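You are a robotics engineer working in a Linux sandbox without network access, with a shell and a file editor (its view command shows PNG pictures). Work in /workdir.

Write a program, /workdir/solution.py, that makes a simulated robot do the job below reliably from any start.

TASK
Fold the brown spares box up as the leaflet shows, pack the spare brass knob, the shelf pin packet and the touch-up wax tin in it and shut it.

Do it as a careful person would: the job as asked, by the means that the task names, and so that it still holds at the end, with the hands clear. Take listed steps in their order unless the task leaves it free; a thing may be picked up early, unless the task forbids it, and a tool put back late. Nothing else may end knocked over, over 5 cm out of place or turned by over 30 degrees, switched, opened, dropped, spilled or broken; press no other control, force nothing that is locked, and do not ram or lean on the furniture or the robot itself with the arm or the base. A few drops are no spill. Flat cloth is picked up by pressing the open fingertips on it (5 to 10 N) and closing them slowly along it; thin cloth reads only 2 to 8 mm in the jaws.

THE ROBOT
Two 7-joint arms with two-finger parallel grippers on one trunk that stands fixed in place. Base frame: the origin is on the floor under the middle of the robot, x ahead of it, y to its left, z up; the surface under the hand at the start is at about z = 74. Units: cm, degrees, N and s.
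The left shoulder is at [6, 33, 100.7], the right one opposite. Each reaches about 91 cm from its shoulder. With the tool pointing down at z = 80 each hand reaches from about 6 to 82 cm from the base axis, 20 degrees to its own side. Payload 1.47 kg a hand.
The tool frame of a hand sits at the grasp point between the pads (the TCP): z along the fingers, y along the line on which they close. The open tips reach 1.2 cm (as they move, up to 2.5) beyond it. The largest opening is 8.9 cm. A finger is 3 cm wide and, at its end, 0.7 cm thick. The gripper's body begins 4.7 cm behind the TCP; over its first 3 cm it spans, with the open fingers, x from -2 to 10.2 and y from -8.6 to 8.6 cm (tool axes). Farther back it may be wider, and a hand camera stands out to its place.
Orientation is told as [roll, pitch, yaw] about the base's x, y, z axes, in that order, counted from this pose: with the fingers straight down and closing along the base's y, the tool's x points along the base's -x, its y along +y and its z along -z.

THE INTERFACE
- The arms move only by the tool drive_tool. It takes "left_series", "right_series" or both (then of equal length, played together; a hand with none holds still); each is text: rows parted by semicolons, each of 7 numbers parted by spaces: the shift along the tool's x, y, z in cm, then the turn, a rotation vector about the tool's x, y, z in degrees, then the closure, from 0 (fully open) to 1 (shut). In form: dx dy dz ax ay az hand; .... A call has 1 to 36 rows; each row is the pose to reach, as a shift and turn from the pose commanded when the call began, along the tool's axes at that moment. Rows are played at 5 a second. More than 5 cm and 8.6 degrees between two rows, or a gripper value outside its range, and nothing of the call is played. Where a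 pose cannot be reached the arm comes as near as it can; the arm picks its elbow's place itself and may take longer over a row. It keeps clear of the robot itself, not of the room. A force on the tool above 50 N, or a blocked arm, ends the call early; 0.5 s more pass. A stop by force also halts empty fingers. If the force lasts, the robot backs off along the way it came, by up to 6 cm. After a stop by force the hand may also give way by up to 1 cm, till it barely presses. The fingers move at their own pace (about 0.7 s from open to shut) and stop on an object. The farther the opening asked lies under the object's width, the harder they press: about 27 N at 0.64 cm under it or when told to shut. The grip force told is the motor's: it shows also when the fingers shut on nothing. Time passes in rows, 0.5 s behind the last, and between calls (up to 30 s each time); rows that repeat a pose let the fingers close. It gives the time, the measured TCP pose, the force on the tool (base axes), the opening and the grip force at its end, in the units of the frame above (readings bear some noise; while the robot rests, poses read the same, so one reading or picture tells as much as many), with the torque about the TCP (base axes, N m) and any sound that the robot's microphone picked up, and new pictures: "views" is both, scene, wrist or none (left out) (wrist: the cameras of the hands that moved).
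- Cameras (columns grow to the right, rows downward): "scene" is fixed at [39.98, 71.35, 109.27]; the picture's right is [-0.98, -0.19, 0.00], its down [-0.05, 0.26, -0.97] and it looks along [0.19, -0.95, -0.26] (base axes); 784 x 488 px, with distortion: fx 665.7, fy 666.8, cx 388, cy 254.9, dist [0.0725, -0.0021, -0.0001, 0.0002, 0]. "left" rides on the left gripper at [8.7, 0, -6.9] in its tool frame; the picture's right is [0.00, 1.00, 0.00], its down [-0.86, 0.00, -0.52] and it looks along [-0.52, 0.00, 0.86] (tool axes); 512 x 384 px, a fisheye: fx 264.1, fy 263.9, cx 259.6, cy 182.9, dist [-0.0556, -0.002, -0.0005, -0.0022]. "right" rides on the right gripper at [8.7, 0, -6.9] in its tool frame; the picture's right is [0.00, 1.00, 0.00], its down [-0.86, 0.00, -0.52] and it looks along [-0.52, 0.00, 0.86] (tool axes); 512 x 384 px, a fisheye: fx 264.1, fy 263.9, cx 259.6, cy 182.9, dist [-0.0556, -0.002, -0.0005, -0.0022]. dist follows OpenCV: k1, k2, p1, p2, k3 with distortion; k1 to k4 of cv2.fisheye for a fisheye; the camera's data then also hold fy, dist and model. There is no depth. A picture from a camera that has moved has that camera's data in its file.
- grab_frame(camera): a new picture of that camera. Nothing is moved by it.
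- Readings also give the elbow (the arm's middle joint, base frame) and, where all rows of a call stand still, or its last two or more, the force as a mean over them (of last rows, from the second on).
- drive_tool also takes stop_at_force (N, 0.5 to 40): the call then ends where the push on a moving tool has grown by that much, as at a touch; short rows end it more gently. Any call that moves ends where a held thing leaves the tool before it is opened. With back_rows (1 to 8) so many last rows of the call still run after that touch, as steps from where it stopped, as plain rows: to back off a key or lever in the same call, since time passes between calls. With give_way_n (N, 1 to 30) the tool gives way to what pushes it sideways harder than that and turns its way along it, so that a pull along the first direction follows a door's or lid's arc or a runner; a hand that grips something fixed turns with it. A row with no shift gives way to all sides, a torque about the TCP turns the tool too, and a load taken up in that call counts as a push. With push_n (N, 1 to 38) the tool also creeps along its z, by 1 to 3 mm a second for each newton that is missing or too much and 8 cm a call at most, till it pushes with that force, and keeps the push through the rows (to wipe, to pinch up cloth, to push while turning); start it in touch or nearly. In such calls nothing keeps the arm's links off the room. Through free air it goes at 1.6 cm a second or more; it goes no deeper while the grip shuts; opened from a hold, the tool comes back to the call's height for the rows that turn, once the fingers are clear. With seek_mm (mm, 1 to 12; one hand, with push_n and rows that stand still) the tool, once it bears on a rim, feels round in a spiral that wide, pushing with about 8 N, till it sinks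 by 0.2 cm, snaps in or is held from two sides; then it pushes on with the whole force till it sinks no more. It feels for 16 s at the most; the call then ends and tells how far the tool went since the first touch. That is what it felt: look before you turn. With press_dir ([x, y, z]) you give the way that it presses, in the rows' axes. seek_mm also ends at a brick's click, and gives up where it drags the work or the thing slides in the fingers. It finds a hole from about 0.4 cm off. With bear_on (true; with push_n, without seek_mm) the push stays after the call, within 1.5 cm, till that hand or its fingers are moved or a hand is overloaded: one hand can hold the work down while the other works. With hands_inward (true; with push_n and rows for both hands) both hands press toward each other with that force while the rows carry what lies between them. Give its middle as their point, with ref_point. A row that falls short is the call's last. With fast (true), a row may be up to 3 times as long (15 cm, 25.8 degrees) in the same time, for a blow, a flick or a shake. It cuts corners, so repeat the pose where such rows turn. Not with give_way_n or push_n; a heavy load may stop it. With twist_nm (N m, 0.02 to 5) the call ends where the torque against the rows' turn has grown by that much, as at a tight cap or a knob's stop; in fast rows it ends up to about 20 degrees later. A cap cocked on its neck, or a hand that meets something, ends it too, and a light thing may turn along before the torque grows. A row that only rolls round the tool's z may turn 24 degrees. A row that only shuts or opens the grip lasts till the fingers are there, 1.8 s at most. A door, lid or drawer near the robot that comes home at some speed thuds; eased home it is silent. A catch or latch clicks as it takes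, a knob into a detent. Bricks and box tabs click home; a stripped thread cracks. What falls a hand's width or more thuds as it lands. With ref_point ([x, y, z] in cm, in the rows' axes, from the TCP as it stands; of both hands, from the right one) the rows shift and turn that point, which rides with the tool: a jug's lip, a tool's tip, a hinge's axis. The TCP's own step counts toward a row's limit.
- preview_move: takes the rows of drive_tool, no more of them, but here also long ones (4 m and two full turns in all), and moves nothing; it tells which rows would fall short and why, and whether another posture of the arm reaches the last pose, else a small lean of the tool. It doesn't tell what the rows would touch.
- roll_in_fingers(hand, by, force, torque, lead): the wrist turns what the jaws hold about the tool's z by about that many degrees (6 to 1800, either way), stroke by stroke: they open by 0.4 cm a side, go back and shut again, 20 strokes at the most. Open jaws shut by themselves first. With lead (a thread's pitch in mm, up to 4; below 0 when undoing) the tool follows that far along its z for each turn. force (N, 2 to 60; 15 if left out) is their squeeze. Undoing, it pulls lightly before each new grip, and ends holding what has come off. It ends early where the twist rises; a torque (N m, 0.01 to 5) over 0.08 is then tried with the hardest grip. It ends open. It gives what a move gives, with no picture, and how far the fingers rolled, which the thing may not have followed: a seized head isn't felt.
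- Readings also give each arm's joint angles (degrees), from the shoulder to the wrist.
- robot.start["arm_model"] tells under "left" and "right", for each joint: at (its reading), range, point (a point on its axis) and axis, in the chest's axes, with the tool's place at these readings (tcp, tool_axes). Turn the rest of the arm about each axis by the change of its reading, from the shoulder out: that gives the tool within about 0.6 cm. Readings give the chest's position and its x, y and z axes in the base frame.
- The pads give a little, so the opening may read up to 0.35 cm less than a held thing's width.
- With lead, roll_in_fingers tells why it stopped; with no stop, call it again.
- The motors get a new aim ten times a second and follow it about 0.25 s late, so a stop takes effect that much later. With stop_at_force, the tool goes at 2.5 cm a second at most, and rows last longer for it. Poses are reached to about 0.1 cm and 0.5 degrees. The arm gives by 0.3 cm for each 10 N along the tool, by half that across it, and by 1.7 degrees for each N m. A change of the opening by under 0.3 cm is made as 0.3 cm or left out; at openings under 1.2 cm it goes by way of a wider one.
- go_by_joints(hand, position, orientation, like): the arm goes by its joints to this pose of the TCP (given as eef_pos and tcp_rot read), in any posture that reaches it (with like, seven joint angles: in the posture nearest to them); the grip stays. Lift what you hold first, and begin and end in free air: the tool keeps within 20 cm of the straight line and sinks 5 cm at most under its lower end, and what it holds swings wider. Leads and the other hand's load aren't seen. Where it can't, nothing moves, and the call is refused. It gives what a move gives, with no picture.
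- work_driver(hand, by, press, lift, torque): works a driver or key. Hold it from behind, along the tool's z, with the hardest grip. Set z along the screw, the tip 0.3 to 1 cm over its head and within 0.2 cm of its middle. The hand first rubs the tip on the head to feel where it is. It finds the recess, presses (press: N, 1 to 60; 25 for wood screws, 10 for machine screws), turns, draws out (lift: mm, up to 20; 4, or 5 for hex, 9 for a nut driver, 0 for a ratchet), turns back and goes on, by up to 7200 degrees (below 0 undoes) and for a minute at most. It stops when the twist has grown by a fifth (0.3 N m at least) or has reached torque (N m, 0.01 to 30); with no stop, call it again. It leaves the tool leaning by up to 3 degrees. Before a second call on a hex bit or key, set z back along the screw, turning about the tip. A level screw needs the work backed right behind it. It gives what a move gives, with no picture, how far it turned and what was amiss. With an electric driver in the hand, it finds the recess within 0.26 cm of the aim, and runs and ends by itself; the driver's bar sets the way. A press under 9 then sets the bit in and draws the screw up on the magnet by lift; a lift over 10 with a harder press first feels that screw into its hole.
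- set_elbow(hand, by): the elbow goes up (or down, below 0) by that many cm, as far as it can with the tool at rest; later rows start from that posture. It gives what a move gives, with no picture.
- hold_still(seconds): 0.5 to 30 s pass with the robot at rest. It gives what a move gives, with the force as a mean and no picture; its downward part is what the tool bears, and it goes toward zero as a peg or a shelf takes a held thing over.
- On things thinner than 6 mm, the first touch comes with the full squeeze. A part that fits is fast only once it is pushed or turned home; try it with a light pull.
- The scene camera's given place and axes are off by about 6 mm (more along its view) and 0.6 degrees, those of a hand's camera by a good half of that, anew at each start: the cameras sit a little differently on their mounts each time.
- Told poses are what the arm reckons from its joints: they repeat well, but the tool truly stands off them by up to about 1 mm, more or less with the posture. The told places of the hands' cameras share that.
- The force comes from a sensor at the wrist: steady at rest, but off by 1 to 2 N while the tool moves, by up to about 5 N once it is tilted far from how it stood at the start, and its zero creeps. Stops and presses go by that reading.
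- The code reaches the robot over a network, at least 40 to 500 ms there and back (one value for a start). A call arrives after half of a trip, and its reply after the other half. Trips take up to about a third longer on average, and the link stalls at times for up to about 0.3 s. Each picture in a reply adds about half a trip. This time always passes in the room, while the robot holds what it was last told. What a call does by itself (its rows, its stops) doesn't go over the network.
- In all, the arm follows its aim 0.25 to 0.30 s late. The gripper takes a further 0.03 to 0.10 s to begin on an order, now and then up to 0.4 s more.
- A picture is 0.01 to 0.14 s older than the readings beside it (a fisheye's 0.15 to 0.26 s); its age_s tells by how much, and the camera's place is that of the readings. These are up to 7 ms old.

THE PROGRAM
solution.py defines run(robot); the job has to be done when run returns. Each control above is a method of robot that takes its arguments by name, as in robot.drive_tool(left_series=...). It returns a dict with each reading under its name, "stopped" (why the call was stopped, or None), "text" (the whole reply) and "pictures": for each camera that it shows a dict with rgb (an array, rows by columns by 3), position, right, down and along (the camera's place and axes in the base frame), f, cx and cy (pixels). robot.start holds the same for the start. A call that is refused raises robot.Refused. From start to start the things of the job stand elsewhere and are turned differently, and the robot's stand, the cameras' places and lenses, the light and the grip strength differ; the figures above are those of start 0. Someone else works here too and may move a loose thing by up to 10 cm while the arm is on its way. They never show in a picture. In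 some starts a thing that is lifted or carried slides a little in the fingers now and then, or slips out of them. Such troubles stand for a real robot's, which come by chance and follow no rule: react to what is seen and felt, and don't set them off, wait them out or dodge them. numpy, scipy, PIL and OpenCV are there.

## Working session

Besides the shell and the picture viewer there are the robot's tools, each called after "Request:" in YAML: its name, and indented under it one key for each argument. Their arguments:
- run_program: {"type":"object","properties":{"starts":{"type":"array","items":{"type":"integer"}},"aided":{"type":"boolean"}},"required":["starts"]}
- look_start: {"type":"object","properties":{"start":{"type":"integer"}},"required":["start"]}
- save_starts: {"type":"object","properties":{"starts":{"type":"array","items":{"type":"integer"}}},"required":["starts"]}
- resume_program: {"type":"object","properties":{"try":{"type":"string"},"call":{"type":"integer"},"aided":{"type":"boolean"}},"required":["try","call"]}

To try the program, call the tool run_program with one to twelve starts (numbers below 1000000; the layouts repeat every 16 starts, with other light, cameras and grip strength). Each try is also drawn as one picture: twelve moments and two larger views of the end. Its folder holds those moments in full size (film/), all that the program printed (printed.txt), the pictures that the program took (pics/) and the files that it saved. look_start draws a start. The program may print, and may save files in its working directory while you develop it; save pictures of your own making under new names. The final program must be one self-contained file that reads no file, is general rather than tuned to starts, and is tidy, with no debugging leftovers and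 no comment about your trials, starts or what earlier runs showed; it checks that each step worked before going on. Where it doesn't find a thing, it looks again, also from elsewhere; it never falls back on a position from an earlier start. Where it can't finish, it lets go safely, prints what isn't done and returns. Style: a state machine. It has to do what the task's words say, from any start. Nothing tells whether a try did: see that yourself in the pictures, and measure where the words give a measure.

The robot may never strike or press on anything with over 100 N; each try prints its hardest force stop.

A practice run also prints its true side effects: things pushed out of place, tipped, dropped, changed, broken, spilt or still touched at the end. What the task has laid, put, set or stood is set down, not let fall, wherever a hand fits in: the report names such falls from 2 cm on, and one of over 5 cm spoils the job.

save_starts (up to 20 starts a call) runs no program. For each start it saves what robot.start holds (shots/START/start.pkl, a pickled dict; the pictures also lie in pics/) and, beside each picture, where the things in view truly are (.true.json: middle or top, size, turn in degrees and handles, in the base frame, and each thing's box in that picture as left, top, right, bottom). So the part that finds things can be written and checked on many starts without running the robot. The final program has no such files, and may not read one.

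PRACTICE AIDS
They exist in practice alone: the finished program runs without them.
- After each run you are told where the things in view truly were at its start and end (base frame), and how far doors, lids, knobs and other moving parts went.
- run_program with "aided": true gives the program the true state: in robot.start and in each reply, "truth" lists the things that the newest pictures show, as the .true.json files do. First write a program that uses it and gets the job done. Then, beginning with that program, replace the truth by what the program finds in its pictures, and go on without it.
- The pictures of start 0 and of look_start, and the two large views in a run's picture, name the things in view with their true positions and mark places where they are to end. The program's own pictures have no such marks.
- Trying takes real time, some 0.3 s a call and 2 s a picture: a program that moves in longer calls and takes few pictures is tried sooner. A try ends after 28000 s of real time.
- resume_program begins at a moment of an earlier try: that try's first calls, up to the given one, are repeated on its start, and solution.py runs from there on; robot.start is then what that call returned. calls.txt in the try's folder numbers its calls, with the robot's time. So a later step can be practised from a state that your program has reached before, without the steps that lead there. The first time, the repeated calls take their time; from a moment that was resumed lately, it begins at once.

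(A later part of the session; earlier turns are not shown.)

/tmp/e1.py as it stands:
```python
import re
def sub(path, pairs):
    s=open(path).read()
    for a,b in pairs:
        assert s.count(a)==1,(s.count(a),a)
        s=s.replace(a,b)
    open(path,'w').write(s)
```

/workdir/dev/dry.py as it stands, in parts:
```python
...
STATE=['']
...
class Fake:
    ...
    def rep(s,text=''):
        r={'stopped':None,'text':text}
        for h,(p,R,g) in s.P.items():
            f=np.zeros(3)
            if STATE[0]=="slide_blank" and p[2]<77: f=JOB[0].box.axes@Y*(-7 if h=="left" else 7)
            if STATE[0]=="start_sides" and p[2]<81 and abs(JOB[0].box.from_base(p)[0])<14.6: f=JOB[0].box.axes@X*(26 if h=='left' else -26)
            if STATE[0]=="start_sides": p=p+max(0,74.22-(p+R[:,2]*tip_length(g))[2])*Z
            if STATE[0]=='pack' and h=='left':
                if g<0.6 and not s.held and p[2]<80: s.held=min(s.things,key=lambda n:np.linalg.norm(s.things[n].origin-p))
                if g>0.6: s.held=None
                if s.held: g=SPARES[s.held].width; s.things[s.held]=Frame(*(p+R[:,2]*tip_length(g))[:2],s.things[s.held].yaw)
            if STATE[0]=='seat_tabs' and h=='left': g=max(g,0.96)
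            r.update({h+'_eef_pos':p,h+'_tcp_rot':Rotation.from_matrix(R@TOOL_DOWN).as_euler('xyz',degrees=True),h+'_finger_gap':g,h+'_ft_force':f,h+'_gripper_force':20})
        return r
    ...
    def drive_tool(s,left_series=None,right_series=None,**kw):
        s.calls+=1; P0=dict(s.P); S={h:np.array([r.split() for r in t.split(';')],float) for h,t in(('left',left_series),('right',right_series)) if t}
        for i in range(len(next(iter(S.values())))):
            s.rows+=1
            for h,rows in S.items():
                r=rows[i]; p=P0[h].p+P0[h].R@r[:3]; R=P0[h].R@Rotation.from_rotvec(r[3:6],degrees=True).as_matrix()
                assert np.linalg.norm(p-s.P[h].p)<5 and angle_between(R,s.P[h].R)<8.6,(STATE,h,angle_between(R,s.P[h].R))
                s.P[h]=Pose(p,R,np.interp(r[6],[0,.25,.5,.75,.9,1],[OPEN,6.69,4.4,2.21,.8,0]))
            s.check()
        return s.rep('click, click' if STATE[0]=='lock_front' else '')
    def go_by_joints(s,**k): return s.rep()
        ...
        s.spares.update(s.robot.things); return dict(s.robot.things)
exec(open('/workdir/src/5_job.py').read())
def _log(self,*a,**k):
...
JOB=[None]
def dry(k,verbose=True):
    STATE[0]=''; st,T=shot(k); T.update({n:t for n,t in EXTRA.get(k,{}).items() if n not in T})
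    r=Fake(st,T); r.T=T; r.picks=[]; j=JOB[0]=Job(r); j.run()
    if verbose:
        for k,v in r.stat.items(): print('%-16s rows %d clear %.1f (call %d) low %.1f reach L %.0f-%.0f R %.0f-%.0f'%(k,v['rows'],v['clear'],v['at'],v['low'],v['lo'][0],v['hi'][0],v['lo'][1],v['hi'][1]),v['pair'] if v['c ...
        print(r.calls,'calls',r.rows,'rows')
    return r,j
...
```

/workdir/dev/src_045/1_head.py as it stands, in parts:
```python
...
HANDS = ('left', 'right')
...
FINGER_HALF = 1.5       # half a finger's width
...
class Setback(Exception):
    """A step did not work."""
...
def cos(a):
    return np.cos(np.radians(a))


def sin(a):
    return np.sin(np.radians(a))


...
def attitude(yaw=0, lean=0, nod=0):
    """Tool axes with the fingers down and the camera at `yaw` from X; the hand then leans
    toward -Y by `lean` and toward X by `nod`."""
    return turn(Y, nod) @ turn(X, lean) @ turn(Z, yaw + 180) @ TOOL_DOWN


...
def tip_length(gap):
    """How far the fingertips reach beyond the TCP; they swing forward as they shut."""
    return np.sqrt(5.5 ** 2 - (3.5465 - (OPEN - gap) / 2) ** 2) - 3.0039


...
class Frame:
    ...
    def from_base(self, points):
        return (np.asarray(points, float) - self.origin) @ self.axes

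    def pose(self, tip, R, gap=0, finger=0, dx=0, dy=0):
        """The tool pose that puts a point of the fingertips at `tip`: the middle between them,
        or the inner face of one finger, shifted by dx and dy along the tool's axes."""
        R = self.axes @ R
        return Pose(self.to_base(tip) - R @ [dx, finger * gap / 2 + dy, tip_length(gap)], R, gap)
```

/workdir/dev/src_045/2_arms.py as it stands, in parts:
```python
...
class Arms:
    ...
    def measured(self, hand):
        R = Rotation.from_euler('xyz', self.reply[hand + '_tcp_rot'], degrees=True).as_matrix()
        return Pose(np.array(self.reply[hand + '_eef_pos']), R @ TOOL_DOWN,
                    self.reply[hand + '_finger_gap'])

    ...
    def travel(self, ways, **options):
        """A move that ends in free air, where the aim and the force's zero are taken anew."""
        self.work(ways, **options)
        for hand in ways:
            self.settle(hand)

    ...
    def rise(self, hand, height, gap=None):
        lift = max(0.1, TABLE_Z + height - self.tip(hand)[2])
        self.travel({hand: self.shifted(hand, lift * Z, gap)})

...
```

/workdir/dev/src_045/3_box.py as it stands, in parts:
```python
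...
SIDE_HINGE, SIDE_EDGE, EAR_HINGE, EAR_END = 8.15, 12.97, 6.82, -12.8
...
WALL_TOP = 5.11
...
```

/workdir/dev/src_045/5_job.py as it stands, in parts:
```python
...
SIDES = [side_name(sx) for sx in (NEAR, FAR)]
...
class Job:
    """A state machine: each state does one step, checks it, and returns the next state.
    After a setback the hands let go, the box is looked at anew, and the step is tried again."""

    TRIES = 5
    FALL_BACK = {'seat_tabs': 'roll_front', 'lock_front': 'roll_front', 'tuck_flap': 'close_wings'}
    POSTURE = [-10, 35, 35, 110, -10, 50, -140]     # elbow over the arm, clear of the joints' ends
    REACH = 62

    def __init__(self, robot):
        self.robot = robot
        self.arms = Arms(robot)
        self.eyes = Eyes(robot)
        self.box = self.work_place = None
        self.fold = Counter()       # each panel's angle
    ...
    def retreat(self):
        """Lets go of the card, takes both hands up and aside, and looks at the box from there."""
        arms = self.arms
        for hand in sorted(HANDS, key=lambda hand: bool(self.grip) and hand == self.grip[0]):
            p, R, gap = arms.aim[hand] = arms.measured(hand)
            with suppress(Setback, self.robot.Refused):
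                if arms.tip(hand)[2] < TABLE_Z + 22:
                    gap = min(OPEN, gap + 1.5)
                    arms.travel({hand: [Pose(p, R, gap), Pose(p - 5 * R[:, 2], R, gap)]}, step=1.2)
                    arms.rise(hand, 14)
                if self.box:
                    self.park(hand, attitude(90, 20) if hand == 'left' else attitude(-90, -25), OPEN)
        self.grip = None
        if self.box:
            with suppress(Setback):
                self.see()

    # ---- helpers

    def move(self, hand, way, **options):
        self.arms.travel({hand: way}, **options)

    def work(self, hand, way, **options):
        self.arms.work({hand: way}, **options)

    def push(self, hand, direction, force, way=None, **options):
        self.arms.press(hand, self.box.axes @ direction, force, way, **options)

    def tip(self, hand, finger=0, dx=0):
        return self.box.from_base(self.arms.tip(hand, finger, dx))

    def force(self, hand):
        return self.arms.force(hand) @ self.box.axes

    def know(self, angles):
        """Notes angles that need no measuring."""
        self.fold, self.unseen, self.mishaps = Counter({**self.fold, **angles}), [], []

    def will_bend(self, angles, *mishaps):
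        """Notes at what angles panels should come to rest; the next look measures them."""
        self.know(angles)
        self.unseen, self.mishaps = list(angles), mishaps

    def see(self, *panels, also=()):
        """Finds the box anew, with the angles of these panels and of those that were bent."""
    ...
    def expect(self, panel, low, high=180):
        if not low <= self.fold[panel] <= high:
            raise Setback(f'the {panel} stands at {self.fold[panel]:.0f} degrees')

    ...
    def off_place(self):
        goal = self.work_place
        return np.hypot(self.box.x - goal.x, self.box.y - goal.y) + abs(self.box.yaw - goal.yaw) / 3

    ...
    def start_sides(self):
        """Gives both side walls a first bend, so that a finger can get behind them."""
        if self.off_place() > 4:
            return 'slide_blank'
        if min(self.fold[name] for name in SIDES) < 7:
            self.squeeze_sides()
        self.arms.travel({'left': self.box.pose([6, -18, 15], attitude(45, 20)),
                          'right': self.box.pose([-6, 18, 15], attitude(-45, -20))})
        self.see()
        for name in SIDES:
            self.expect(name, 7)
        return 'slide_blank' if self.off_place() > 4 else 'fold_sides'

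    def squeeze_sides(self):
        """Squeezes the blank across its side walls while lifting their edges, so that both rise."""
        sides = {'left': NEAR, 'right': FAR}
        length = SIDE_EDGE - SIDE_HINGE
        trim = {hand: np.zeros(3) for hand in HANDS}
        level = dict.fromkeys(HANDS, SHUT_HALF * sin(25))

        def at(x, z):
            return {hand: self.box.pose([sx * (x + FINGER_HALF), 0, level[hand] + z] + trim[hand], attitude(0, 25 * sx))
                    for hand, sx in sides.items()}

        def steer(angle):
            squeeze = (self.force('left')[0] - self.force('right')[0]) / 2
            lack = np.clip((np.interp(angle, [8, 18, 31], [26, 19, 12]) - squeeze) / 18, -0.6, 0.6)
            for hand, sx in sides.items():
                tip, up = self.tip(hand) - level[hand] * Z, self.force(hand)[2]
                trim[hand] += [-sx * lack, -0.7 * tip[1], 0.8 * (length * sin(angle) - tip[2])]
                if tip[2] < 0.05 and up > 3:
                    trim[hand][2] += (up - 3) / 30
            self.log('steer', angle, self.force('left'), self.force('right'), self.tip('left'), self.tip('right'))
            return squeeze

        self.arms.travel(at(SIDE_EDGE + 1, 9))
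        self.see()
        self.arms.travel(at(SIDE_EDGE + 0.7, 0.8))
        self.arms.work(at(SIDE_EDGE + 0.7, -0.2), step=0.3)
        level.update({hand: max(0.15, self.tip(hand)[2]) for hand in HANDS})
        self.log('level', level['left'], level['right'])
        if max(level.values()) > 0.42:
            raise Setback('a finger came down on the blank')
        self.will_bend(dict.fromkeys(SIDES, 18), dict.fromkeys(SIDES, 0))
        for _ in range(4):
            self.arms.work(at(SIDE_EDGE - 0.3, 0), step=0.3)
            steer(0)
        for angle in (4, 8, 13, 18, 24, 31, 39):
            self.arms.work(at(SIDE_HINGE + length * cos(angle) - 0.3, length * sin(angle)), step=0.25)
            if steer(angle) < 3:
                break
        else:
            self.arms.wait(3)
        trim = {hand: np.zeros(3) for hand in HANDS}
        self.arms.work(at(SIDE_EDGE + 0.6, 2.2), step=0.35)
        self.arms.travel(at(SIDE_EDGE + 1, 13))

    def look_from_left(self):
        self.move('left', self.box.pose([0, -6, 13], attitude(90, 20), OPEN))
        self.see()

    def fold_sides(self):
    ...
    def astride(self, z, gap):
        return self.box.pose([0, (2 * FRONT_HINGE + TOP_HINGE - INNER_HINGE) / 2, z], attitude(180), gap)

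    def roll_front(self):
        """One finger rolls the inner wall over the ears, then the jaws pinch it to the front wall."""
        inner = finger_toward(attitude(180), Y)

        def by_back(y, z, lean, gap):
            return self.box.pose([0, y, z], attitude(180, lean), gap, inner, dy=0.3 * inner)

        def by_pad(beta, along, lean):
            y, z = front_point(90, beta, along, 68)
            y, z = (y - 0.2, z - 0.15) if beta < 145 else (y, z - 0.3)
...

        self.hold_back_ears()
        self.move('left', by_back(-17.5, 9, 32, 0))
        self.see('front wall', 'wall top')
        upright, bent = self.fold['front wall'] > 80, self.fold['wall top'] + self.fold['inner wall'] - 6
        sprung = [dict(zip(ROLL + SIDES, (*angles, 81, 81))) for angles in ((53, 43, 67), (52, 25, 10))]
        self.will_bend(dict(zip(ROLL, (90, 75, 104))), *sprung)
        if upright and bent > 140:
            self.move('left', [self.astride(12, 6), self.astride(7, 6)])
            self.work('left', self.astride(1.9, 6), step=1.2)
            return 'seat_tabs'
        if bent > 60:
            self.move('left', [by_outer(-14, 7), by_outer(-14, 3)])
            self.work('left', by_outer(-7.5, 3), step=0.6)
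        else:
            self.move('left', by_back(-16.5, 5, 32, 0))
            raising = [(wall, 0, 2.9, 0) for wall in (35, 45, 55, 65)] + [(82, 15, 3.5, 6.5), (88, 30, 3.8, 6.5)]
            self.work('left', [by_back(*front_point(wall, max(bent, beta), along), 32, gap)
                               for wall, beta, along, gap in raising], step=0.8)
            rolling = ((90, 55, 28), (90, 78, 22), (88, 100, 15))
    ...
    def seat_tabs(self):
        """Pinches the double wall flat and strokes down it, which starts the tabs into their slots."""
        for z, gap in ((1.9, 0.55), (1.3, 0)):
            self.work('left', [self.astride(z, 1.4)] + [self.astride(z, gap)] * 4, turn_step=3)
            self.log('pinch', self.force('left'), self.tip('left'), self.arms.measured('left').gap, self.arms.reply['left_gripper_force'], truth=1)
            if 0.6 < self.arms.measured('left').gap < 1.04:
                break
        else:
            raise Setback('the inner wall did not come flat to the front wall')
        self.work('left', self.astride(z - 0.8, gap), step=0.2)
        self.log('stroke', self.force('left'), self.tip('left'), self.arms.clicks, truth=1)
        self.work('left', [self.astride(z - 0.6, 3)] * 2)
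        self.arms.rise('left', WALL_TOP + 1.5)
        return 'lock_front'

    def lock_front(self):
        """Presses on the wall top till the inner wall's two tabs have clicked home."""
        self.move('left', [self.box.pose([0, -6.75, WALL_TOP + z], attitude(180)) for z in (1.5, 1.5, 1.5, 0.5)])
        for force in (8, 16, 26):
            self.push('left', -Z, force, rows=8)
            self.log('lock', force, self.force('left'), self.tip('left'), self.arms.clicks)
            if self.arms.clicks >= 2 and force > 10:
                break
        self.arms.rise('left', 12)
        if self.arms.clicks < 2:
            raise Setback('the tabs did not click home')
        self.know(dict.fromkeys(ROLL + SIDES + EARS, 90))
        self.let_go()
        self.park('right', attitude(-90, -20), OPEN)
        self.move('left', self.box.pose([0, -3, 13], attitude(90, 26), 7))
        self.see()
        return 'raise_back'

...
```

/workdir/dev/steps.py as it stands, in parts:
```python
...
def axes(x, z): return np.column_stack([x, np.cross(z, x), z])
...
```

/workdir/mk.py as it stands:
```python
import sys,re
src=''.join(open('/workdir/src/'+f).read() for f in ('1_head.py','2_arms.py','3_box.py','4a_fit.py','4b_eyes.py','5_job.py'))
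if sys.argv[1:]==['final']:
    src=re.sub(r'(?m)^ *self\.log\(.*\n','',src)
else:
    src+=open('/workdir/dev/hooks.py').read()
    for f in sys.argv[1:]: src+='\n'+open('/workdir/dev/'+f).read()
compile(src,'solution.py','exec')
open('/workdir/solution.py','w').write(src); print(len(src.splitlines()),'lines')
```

```bash
cd /workdir && for s in 16 18 29 32 33 35 36 37 40 45 47; do echo "--- $s"; grep -E "^(ears|roll|rolled|pinch|stroke|lock) " runs/045_start$s/log.txt | head -9 | cut -c1-200; done
```

```text
--- 16
ears (0.19 -0.41 7.50) (-0.07 6.92 4.09) 
roll (0.21 0.29 4.80) | FW=90 WT=70 IW=29 NS=92 NFE=90 NBE=97 FS=92 FFE=90 FBE=91 off=(0.0 0.1 -0.2)
rolled (-2.76 4.29 3.30) (-0.02 -6.20 1.83) 1.50 7.30 | FW=90 WT=70 IW=105 NS=92 NFE=90 NBE=96 FS=92 FFE=90 FBE=90 off=(0.1 -0.0 -0.4)
pinch (-0.28 -2.59 1.50) (-0.06 -7.00 1.92) 0.94 6.30 | FW=90 WT=70 IW=110 NS=92 NFE=90 NBE=96 FS=92 FFE=90 FBE=92 off=(0.0 -0.1 -0.2)
stroke (1.45 -4.75 8.40) (-0.19 -6.95 1.61) 0 | FW=90 WT=70 IW=110 NS=92 NFE=90 NBE=97 FS=92 FFE=90 FBE=97 off=(0.0 -0.0 -0.4)
lock 8 (2.91 -2.70 8.20) (0.01 -6.69 5.21) 0 
lock 16 (5.92 -5.69 16.10) (-0.01 -6.67 5.19) 0 
lock 26 (8.73 -8.39 26.20) (-0.02 -6.65 5.17) 0 
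ears (-0.10 0.20 6.30) (-0.04 6.98 3.97) 
--- 18
ears (-0.23 -0.38 7.10) (-0.11 6.94 4.00) 
roll (0.41 0.17 4.60) | FW=90 WT=71 IW=30 NS=92 NFE=90 NBE=100 FS=92 FFE=90 FBE=98 off=(-0.2 0.1 0.2)
rolled (0.82 0.24 0.40) (-0.02 -6.68 1.47) 1.33 3.80 | FW=90 WT=77 IW=103 NS=92 NFE=90 NBE=97 FS=91 FFE=90 FBE=94 off=(-0.2 -0.2 0.0)
pinch (-1.90 -1.27 2.00) (-0.02 -6.90 1.94) 0.96 17.60 | FW=90 WT=78 IW=102 NS=92 NFE=90 NBE=100 FS=91 FFE=90 FBE=97 off=(-0.2 0.0 0.2)
stroke (5.05 -6.38 17.30) (-0.01 -6.87 1.93) 0 | FW=90 WT=79 IW=102 NS=92 NFE=90 NBE=100 FS=91 FFE=90 FBE=97 off=(-0.2 0.0 0.2)
lock 8 (3.30 -1.54 8.70) (-0.01 -6.59 5.16) 2 
lock 16 (6.32 -4.17 15.70) (-0.05 -6.60 5.07) 2 
--- 29
ears (-0.27 0.23 7.10) (-0.09 6.93 4.18) 
roll (0.50 -0.06 4.50) | FW=90 WT=70 IW=33 NS=92 NFE=90 NBE=97 FS=92 FFE=90 FBE=99 off=(0.0 0.2 -0.2)
rolled (-0.20 2.44 1.30) (-0.07 -6.62 1.57) 1.32 3.80 | FW=90 WT=78 IW=103 NS=92 NFE=90 NBE=94 FS=92 FFE=90 FBE=95 off=(0.0 -0.2 -0.2)
pinch (-0.78 -2.22 0.00) (-0.01 -6.91 1.85) 0.96 15.90 | FW=90 WT=78 IW=102 NS=92 NFE=90 NBE=96 FS=92 FFE=90 FBE=97 off=(0.0 -0.0 0.0)
stroke (4.68 -6.93 15.50) (-0.04 -6.82 1.83) 0 | FW=90 WT=79 IW=102 NS=92 NFE=90 NBE=96 FS=92 FFE=90 FBE=97 off=(0.0 -0.0 0.0)
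lock 8 (3.26 -2.12 8.50) (-0.03 -6.59 5.16) 2 
lock 16 (5.01 -4.25 16.80) (-0.05 -6.60 5.09) 2 
--- 32
ears (-0.08 0.40 7.20) (-0.17 6.94 4.01) 
roll (0.03 0.90 4.60) | FW=90 WT=70 IW=28 NS=92 NFE=90 NBE=96 FS=92 FFE=90 FBE=98 off=(-0.1 0.1 -0.1)
rolled (0.06 1.60 4.60) (-0.03 -6.18 1.82) 1.65 11.40 | FW=90 WT=70 IW=103 NS=92 NFE=90 NBE=94 FS=92 FFE=90 FBE=95 off=(-0.1 -0.2 -0.1)
pinch (0.39 -2.82 1.20) (-0.04 -7.06 1.88) 0.96 7.70 | FW=90 WT=70 IW=110 NS=92 NFE=90 NBE=94 FS=92 FFE=90 FBE=95 off=(-0.1 -0.2 -0.3)
stroke (2.44 -4.20 9.10) (-0.14 -7.01 1.65) 0 | FW=90 WT=70 IW=110 NS=92 NFE=90 NBE=94 FS=92 FFE=90 FBE=95 off=(-0.1 -0.2 -0.5)
lock 8 (2.98 -3.12 8.00) (-0.03 -6.79 5.29) 0 
lock 16 (6.65 -6.66 16.60) (-0.07 -6.76 5.27) 0 
lock 26 (9.06 -9.05 25.70) (-0.14 -6.70 5.26) 0 
ears (0.18 -1.10 9.80) (-0.19 6.99 4.63) 
--- 33
ears (0.30 0.09 6.90) (-0.05 6.95 3.95) 
roll (0.11 0.30 5.20) | FW=90 WT=70 IW=30 NS=92 NFE=90 NBE=93 FS=92 FFE=90 FBE=91 off=(0.0 0.1 0.2)
rolled (-0.58 0.81 3.80) (-0.03 -6.53 1.77) 1.28 4.20 | FW=90 WT=74 IW=106 NS=92 NFE=90 NBE=95 FS=92 FFE=90 FBE=95 off=(-0.0 -0.2 0.0)
pinch (-0.15 -2.40 0.50) (0.02 -6.94 1.94) 0.95 10.00 | FW=90 WT=76 IW=104 NS=92 NFE=90 NBE=96 FS=92 FFE=90 FBE=95 off=(0.0 -0.1 0.0)
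stroke (3.39 -5.87 10.60) (-0.08 -6.89 1.78) 0 | FW=90 WT=76 IW=104 NS=92 NFE=90 NBE=96 FS=92 FFE=90 FBE=96 off=(-0.0 -0.1 0.0)
lock 8 (2.77 -1.45 8.60) (-0.01 -6.60 5.20) 2 
lock 16 (5.71 -4.81 16.20) (-0.01 -6.52 5.13) 2 
--- 35
ears (0.12 0.29 6.70) (-0.14 6.95 3.95) 
roll (1.53 0.38 4.70) | FW=90 WT=70 IW=34 NS=92 NFE=90 NBE=99 FS=92 FFE=90 FBE=98 off=(-0.1 0.2 0.1)
rolled (1.05 1.93 -0.10) (-0.01 -6.56 1.50) 1.33 4.50 | FW=90 WT=78 IW=102 NS=90 NFE=90 NBE=96 FS=92 FFE=90 FBE=94 off=(-0.1 -0.2 -0.4)
pinch (1.76 -1.94 0.00) (-0.02 -6.90 1.88) 0.94 16.00 | FW=90 WT=79 IW=101 NS=90 NFE=90 NBE=97 FS=92 FFE=90 FBE=96 off=(-0.0 -0.1 -0.8)
stroke (6.77 -5.93 14.30) (-0.04 -6.85 1.88) 0 | FW=90 WT=79 IW=101 NS=90 NFE=90 NBE=97 FS=92 FFE=90 FBE=96 off=(-0.1 -0.1 -0.8)
lock 8 (3.52 -1.17 8.90) (-0.10 -6.56 5.19) 2 
lock 16 (5.79 -2.95 17.00) (-0.09 -6.54 5.12) 2 
--- 36
ears (-0.19 0.40 6.80) (-0.13 6.95 3.93) 
roll (-0.00 -0.10 4.30) | FW=90 WT=71 IW=32 NS=92 NFE=90 NBE=98 FS=92 FFE=90 FBE=100 off=(0.0 0.2 0.1)
rolled (0.02 1.80 2.10) (-0.01 -6.53 1.64) 1.32 4.50 | FW=90 WT=78 IW=102 NS=90 NFE=90 NBE=94 FS=92 FFE=90 FBE=97 off=(0.0 -0.2 -0.1)
pinch (-0.01 -0.80 -0.40) (-0.09 -6.94 1.87) 0.97 8.10 | FW=90 WT=80 IW=100 NS=90 NFE=90 NBE=95 FS=92 FFE=90 FBE=98 off=(0.0 -0.1 -0.1)
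stroke (4.05 -4.55 10.80) (-0.12 -6.87 1.80) 2 | FW=90 WT=80 IW=100 NS=90 NFE=90 NBE=96 FS=92 FFE=90 FBE=98 off=(0.0 -0.1 -0.3)
lock 8 (1.88 -1.32 7.40) (-0.05 -6.53 5.17) 2 
lock 16 (5.54 -4.86 16.30) (-0.07 -6.51 5.12) 2 
--- 37
ears (-0.07 0.50 7.30) (-0.11 6.99 4.09) 
roll (0.19 -0.21 4.00) | FW=90 WT=70 IW=32 NS=92 NFE=90 NBE=97 FS=92 FFE=90 FBE=98 off=(0.0 0.1 0.1)
rolled (-0.98 2.45 1.30) (-0.06 -6.60 1.69) 1.33 3.30 | FW=90 WT=74 IW=106 NS=92 NFE=90 NBE=94 FS=92 FFE=90 FBE=94 off=(0.0 -0.2 0.1)
pinch (-1.18 -1.64 -0.60) (-0.00 -6.95 1.96) 0.96 7.20 | FW=90 WT=76 IW=104 NS=92 NFE=90 NBE=96 FS=92 FFE=90 FBE=96 off=(0.0 -0.1 0.1)
stroke (1.46 -4.78 9.00) (-0.12 -6.87 1.66) 0 | FW=90 WT=77 IW=103 NS=92 NFE=90 NBE=96 FS=92 FFE=90 FBE=96 off=(0.0 -0.1 0.1)
lock 8 (2.79 -0.24 7.50) (0.03 -6.61 5.20) 2 
lock 16 (6.44 -3.33 16.30) (0.02 -6.58 5.13) 2 
--- 40
ears (-0.59 0.22 6.20) (-0.07 6.96 4.04) 
roll (-0.01 -0.20 4.70) | FW=90 WT=70 IW=32 NS=92 NFE=90 NBE=97 FS=92 FFE=90 FBE=97 off=(-0.1 0.3 0.2)
rolled (2.22 0.43 4.70) (-0.02 -6.51 1.87) 1.18 24.00 | FW=90 WT=76 IW=104 BW=2 NS=92 NFE=90 NBE=94 FS=92 FFE=90 FBE=94 off=(-0.1 -0.2 -0.2) tilt 2
pinch (-0.29 -2.69 -0.40) (0.02 -6.94 1.88) 0.96 17.30 | FW=90 WT=79 IW=102 NS=92 NFE=90 NBE=95 FS=92 FFE=90 FBE=94 off=(-0.1 -0.1 -0.0)
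stroke (3.90 -6.13 12.00) (-0.07 -6.76 1.88) 0 | FW=90 WT=79 IW=102 NS=92 NFE=90 NBE=96 FS=92 FFE=90 FBE=96 off=(-0.2 0.1 -0.4)
lock 8 (2.66 -1.39 8.50) (-0.04 -6.58 5.17) 2 
lock 16 (5.73 -5.19 16.50) (-0.05 -6.54 5.12) 2 
--- 45
ears (0.17 -0.23 6.80) (-0.13 6.96 4.13) 
roll (0.36 -0.35 4.00) | FW=90 WT=70 IW=30 NS=92 NFE=90 NBE=97 FS=92 FFE=90 FBE=97 off=(-0.0 0.0 0.1)
rolled (-2.02 -0.03 0.00) (-0.09 -6.62 1.57) 1.28 3.00 | FW=90 WT=76 IW=104 NS=92 NFE=90 NBE=95 FS=92 FFE=90 FBE=95 off=(0.0 -0.3 0.1)
pinch (-0.55 -2.55 -0.20) (0.01 -6.93 1.87) 0.96 17.80 | FW=90 WT=77 IW=103 NS=92 NFE=90 NBE=96 FS=92 FFE=90 FBE=96 off=(0.0 -0.1 0.1)
stroke (4.85 -7.32 15.50) (-0.03 -6.82 1.85) 0 | FW=90 WT=77 IW=103 NS=92 NFE=90 NBE=97 FS=92 FFE=90 FBE=98 off=(-0.0 0.0 -0.1)
lock 8 (2.33 -1.43 7.90) (0.05 -6.66 5.15) 2 
lock 16 (4.47 -2.73 14.90) (0.06 -6.60 5.12) 2 
--- 47
ears (-0.09 0.20 6.60) (-0.12 6.93 4.07) 
roll (0.79 -0.24 4.10) | FW=90 WT=71 IW=31 NS=92 NFE=90 NBE=97 FS=92 FFE=90 FBE=97 off=(0.0 0.1 -0.0)
rolled (0.31 1.99 2.70) (-0.08 -6.34 1.72) 1.27 4.10 | FW=90 WT=75 IW=105 NS=92 NFE=90 NBE=97 FS=92 FFE=90 FBE=97 off=(0.0 0.1 -0.0)
pinch (0.84 -1.15 1.50) (-0.04 -6.80 1.92) 0.95 19.00 | FW=90 WT=76 IW=104 NS=92 NFE=90 NBE=97 FS=92 FFE=90 FBE=97 off=(0.0 0.1 -0.0)
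stroke (6.77 -6.19 15.60) (-0.04 -6.78 1.92) 0 | FW=90 WT=77 IW=104 NS=92 NFE=90 NBE=97 FS=92 FFE=90 FBE=97 off=(0.0 0.1 -0.0)
lock 8 (1.97 -0.61 7.20) (-0.04 -6.61 5.16) 2 
lock 16 (5.70 -3.82 15.70) (-0.04 -6.58 5.10) 2 
```

```bash
cd /workdir && cat > /tmp/p1.py <<'EOF'
exec(open('/tmp/e1.py').read())
sub('src/5_job.py',[
("""    FALL_BACK = {'seat_tabs': 'roll_front', 'lock_front': 'roll_front', 'tuck_flap': 'close_wings'}
""","""    FALL_BACK = {'fold_sides': 'start_sides', 'seat_tabs': 'roll_front', 'lock_front': 'roll_front',
                 'free_wall_top': 'roll_front', 'tuck_flap': 'close_wings'}
"""),
("""        if self.off_place() > 4:
            return 'slide_blank'
        if min(self.fold[name] for name in SIDES) < 7:
            self.squeeze_sides()
        self.arms.travel({'left': self.box.pose([6, -18, 15], attitude(45, 20)),
                          'right': self.box.pose([-6, 18, 15], attitude(-45, -20))})
        self.see()
        for name in SIDES:
            self.expect(name, 7)
        return 'slide_blank' if self.off_place() > 4 else 'fold_sides'
""","""        least, most = sorted(self.fold[name] for name in SIDES)
        if most < 40 and self.off_place() > 4:
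            return 'slide_blank'
        if most < 40 and least < 7:
            self.squeeze_sides()
            self.arms.travel({'left': self.box.pose([6, -18, 15], attitude(45, 20)),
                              'right': self.box.pose([-6, 18, 15], attitude(-45, -20))})
            self.see()
            for name in SIDES:
                self.expect(name, 7)
            return 'start_sides'
        return 'fold_sides'
"""),
("""        \"\"\"Squeezes the blank across its side walls while lifting their edges, so that both rise.\"\"\"
""","""        \"\"\"Squeezes the blank across its side walls while lifting their edges, so that both rise.
        The fingers lean over the edges: a push above the creases bends them the right way.\"\"\"
"""),
("""            return {hand: self.box.pose([sx * (x + FINGER_HALF), 0, level[hand] + z] + trim[hand], attitude(0, 25 * sx))
                    for hand, sx in sides.items()}

""","""            return {hand: self.box.pose([sx * x, 0, level[hand] + z] + trim[hand], attitude(0, 25 * sx, -8 * sx),
                                        dx=-sx * FINGER_HALF) for hand, sx in sides.items()}

        def corner(hand):
            return self.tip(hand, dx=-sides[hand] * FINGER_HALF)

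"""),
("""                tip, up = self.tip(hand) - level[hand] * Z, self.force(hand)[2]
""","""                tip, up = corner(hand) - level[hand] * Z, self.force(hand)[2]
"""),
("""self.force('right'), self.tip('left'), self.tip('right'))
            return squeeze
""","""self.force('right'), corner('left'), corner('right'), truth=angle in (0, 4, 13))
            return squeeze
"""),
("""        level.update({hand: max(0.15, self.tip(hand)[2]) for hand in HANDS})
""","""        level.update({hand: max(0.15, corner(hand)[2]) for hand in HANDS})
"""),
("""        self.will_bend(dict.fromkeys(SIDES, 18), dict.fromkeys(SIDES, 0))
        for _ in range(4):
            self.arms.work(at(SIDE_EDGE - 0.3, 0), step=0.3)
            steer(0)
        for angle in (4, 8, 13, 18, 24, 31, 39):
            self.arms.work(at(SIDE_HINGE + length * cos(angle) - 0.3, length * sin(angle)), step=0.25)
            if steer(angle) < 3:
                break
        else:
""","""        for _ in range(4):
            self.arms.work(at(SIDE_EDGE - 0.3, 0), step=0.3)
            steer(0)
        flat = (corner('left') - corner('right'))[0]
        self.will_bend(dict.fromkeys(SIDES, 18), dict.fromkeys(SIDES, 0))
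        for angle in (4, 8, 13, 18, 24, 31, 39):
            self.arms.work(at(SIDE_HINGE + length * cos(angle) - 0.3, length * sin(angle)), step=0.25)
            if steer(angle) < 3:
                break
            if angle == 18 and (corner('left') - corner('right'))[0] > flat - 0.25:
                self.arms.work(at(SIDE_EDGE - 0.3, 0), step=0.25)
                trim = {hand: np.zeros(3) for hand in HANDS}
                self.arms.work(at(SIDE_EDGE + 0.6, 0.2), step=0.35)
                self.know(dict.fromkeys(SIDES, 0))
                raise Setback('the blank came up flat')
        else:
"""),
("""            self.move('left', [self.astride(12, 6), self.astride(7, 6)])
            self.work('left', self.astride(1.9, 6), step=1.2)
            return 'seat_tabs'
""","""            self.straddle_wall()
            return 'seat_tabs'
"""),
("""    def roll_front(self):
""","""    def straddle_wall(self):
        self.move('left', [self.astride(12, 6), self.astride(7, 6)])
        self.work('left', self.astride(1.9, 6), step=1.2)

    def roll_front(self):
"""),
("""        \"\"\"Pinches the double wall flat and strokes down it, which starts the tabs into their slots.\"\"\"
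        for z, gap in ((1.9, 0.55), (1.3, 0)):
""","""        \"\"\"Pinches the double wall flat and strokes down it, which starts the tabs into their slots.\"\"\"
        self.stroke_wall(*self.pinch_wall())
        return 'lock_front'

    def pinch_wall(self):
        for z, gap in ((1.9, 0.55), (1.3, 0)):
"""),
("""            if 0.6 < self.arms.measured('left').gap < 1.04:
                break
        else:
            raise Setback('the inner wall did not come flat to the front wall')
        self.work""","""            if 0.6 < self.arms.measured('left').gap < 1.04:
                return z, gap
        raise Setback('the inner wall did not come flat to the front wall')

    def stroke_wall(self, z, gap):
        self.work"""),
("""        self.arms.rise('left', WALL_TOP + 1.5)
        return 'lock_front'
""","""        self.arms.rise('left', WALL_TOP + 1.5)
"""),
("""        if self.arms.clicks < 2:
            raise Setback('the tabs did not click home')
""","""        if self.arms.clicks < 2:
            if self.grip:
                return 'free_wall_top'
            raise Setback('the tabs did not click home')
"""),
("""        self.see()
        return 'raise_back'
""","""        self.see()
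        return 'raise_back'

    def free_wall_top(self):
        \"\"\"A wall top that rests on the side walls keeps the tabs from their slots. While the left
        fingers keep the double wall pinched, the right ones ease the sides apart by the back ears.\"\"\"
        def at(z, gap):
            return self.box.pose([0, 6.9, z], attitude(90, -18), gap)

        self.straddle_wall()
        pinch = self.pinch_wall()
        self.grip = None
        self.move('right', [at(6.5, 7.9)] + [at(6.5, 2)] * 3, step=0.8)
        self.work('right', at(2.8, 2), step=0.8)
        for gap in (3.8, 4.4, 4.8, 5.2, 2):
            self.work('right', [at(2.8, gap)] * 3)
            self.log('spread', gap, self.arms.measured('right').gap, self.force('right'), truth=1)
        self.move('right', at(11, 2), step=1.5)
        self.stroke_wall(*pinch)
        return 'lock_front'
"""),
])
EOF
python /tmp/p1.py && grep -n "start_sides" dev/dry.py | cut -c1-200 && cat dev/t8.py | head -60
```

```text
16:            if STATE[0]=="start_sides" and p[2]<81 and abs(JOB[0].box.from_base(p)[0])<14.6: f=JOB[0].box.axes@X*(26 if h=='left' else -26)
17:            if STATE[0]=="start_sides": p=p+max(0,74.22-(p+R[:,2]*tip_length(g))[2])*Z
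__name__='x'; exec(open('/workdir/dev/dry.py').read())
ims=[]
for k in range(16):
    r,j=dry(k,False); P=[Picture(h,r.st['pictures'][h],np.zeros(6)) for h in HANDS]
    cell=.25; A=[p.from_above(p.rgb,(15,-60),440,cell,0)[...,::-1] for p in P]
    im=np.ascontiguousarray(np.vstack([A[1][:220],A[0][220:]]))
    px=lambda p:tuple(int(v) for v in (p[:2]-[15,-60])/cell)
    b=r.T['brown spares box']; s=np.array([*b['centre'][:2],b['yaw']%360]); w=j.work_place; c=np.array([w.x,w.y,w.yaw])-s
    for t in np.linspace(0,1,6):
        f=Frame(*s+t*c)
        for n in PANELS:
            if t==1 or PANELS[n].cut and n not in('front wall','wall top','back wall'): cv2.polylines(im,[np.array([px(p) for p in f.to_base(np.pad(PANELS[n].outline,((0,0),(0,1))))])],True,(0,255,0) if t==1 else (255,255,0),1)
    for st,Ps,_ in r.trace:
        if st in('pack',): continue
        for h,(p,R,g) in Ps.items():
            for sy in(-1,1):
                for dx in(-1.5,1.5):
                    q=p+R@[dx,sy*(g/2+.5),tip_length(g)]
                    if q[2]<76: cv2.circle(im,px(q),1,(0,0,255),-1)
    im=np.ascontiguousarray(im[:,40:340].transpose(1,0,2)[::-1,::-1]); cv2.putText(im,str(k),(5,20),0,.7,(255,255,255),2); ims.append(im)
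cv2.imwrite('v/a.png',np.vstack([np.hstack(ims[i:i+4]) for i in range(0,16,4)]))
```

```bash
cd /workdir && cat > /tmp/p2.py <<'EOF'
exec(open('/tmp/e1.py').read())
sub('dev/dry.py',[
("""abs(JOB[0].box.from_base(p)[0])<14.6: f=JOB[0].box.axes@X*(26 if h=='left' else -26)""",
"""abs(JOB[0].box.from_base(p)[0])<14.4: f=JOB[0].box.axes@X*(1 if h=='left' else -1)*np.interp((p+R[:,2]*tip_length(g))[2]-74.41,[.67,1.49,2.48],[26,19,12])"""),
("74.22-(p","74.41-(p"),
("'click, click' if STATE[0]=='lock_front' else ''","'click, click' if STATE[0]=='lock_front' and 'free_wall_top' in s.stat else ''"),
("if STATE[0]=='seat_tabs' and","if STATE[0] in('seat_tabs','free_wall_top') and"),
])
EOF
python /tmp/p2.py && python dev/dry.py 2 && python dev/dry.py 0 1 3 4 5 6 7 8 9 10 11 12 13 14 15
```

```text
The box is folded, packed and shut.
survey           rows 4 clear 19.8 (call 1) low 29.4 reach L 39-40 R 39-41 
slide_blank      rows 80 clear 22.5 (call 11) low 5.9 reach L 34-55 R 30-39 
calibrate        rows 87 clear 9.0 (call 20) low 15.2 reach L 31-55 R 39-51 
start_sides      rows 55 clear 9.8 (call 35) low 3.7 reach L 31-37 R 47-53 
fold_sides       rows 166 clear 3.3 (call 47) low 4.8 reach L 33-52 R 39-45 (12, 12, [8.0, 2.0, 12.0], [8.0, 10.0, 12.0])
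fold_front_ears  rows 99 clear 5.9 (call 62) low 4.8 reach L 27-51 R 39-39 
fold_back_ears   rows 145 clear 7.3 (call 87) low 4.6 reach L 37-40 R 26-53 
raise_front      rows 156 clear 5.4 (call 109) low 4.7 reach L 34-41 R 40-43 
roll_front       rows 106 clear 4.3 (call 126) low 5.6 reach L 35-51 R 40-43 (9, 8, [-0.0, -2.0, 21.0], [-0.0, 11.0, 20.0])
seat_tabs        rows 16 clear 6.3 (call 131) low 7.0 reach L 47-48 R 40-40 
lock_front       rows 96 clear 6.7 (call 135) low 9.2 reach L 43-48 R 40-42 
free_wall_top    rows 54 clear 5.5 (call 140) low 7.0 reach L 47-48 R 40-41 
raise_back       rows 125 clear 2.4 (call 177) low 4.8 reach L 44-44 R 33-48 (12, 0, [-0.0, 3.0, 14.0], [2.0, 8.0, 17.0])
crease_wings     rows 164 clear 6.6 (call 183) low 6.0 reach L 44-44 R 23-59 
crease_flap      rows 88 clear 1.4 (call 194) low 6.0 reach L 37-44 R 34-47 (14, 6, [-0.0, 2.0, 17.0], [3.0, 8.0, 20.0])
pack             rows 258 clear 11.6 (call 221) low 6.0 reach L 36-61 R 47-47 
close_wings      rows 130 clear 7.2 (call 241) low 4.0 reach L 28-41 R 47-58 
tuck_flap        rows 113 clear 4.5 (call 260) low 5.3 reach L 36-49 R 39-51 (12, 7, [0.0, 3.0, 15.0], [2.0, 14.0, 13.0])
267 calls 1942 rows
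2 edge 38.5 work (50 -6 185)  ['knob h290 n0 r0.9', 'packet h-67 n0 r1.9', 'tin h340 n0 r0.4']
The box is folded, packed and shut.
0 edge 43.0 work (52 -15 181) hiL:pack=63 ['knob h300 n0 r0.8', 'packet h-107 n0 r2.0', 'tin h340 n0 r0.6']
The box is folded, packed and shut.
1 edge 28.5 work (47 -17 182) loR:fold_back_ears=21 loR:crease_wings=21 ['knob h310 n0 r1.4', 'packet h-141 n0 r1.9', 'tin h300 n0 r0.9']
The box is folded, packed and shut.
3 edge 43.0 work (52 -6 184)  ['knob h320 n0 r1.2', 'packet h39 n0 r2.0', 'tin h300 n0 r0.9']
The box is folded, packed and shut.
4 edge 38.5 work (50 -15 182) hiR:slide_blank=63 ['knob h310 n0 r1.3', 'packet h318 n0 r2.0', 'tin h220 n0 r0.5']
The box is folded, packed and shut.
5 edge 33.0 work (51 -6 184)  ['knob h290 n0 r0.7', 'packet h24 n0 r2.0', 'tin h20 n0 r0.5']
The box is folded, packed and shut.
6 edge 42.5 work (52 -8 183)  ['knob h310 n0 r0.8', 'packet h-1 n0 r2.0', 'tin h260 n0 r0.3']
The box is folded, packed and shut.
7 edge 43.5 work (52 -7 183) hiL:pack=63 ['knob h30 n0 r1.1', 'packet h312 n0 r2.0', 'tin h310 n0 r1.3']
The box is folded, packed and shut.
8 edge 29.0 work (48 -17 182) loR:crease_wings=22 ['knob h350 n0 r0.8', 'packet h301 n0 r1.9', 'tin h340 n0 r0.4']
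The box is folded, packed and shut.
9 edge 48.5 work (58 -6 180) hiR:crease_wings=63 hiR:close_wings=63 ['knob h320 n0 r1.1', 'packet h-18 n12 r0.4', 'packet h-108 n0 r2.8', 'tin h340 n36 r0.7', 'tin h300 n0 r2.0']
The box is folded, packed and shut.
10 edge 33.5 work (51 -8 184) loR:slide_blank=19 ['knob h310 n0 r0.9', 'packet h3 n0 r2.0', 'tin h270 n0 r0.5']
The box is folded, packed and shut.
11 edge 39.0 work (51 -16 181) hiL:pack=63 ['knob h290 n0 r0.8', 'packet h7 n0 r2.0', 'tin h310 n0 r0.3']
The box is folded, packed and shut.
12 edge 33.5 work (51 -17 181) hiL:calibrate=63 hiL:pack=64 ['knob h290 n0 r0.9', 'packet h-52 n0 r2.0', 'tin h30 n0 r0.7']
The box is folded, packed and shut.
13 edge 28.5 work (47 -6 188) loR:crease_wings=21 ['knob h310 n0 r1.8', 'packet h-89 n0 r2.0', 'tin h310 n0 r12.3']
The box is folded, packed and shut.
14 edge 43.5 work (52 -6 183)  ['knob h330 n0 r0.8', 'packet h21 n0 r2.0', 'tin h320 n0 r0.3']
The box is folded, packed and shut.
15 edge 43.0 work (52 -9 183)  ['knob h300 n0 r1.8', 'packet h-43 n0 r2.0', 'tin h40 n0 r0.9']
```

```bash
cd /workdir && python mk.py && rm -rf dev/src_049 && cp -r src dev/src_049
```

```text
1716 lines
```

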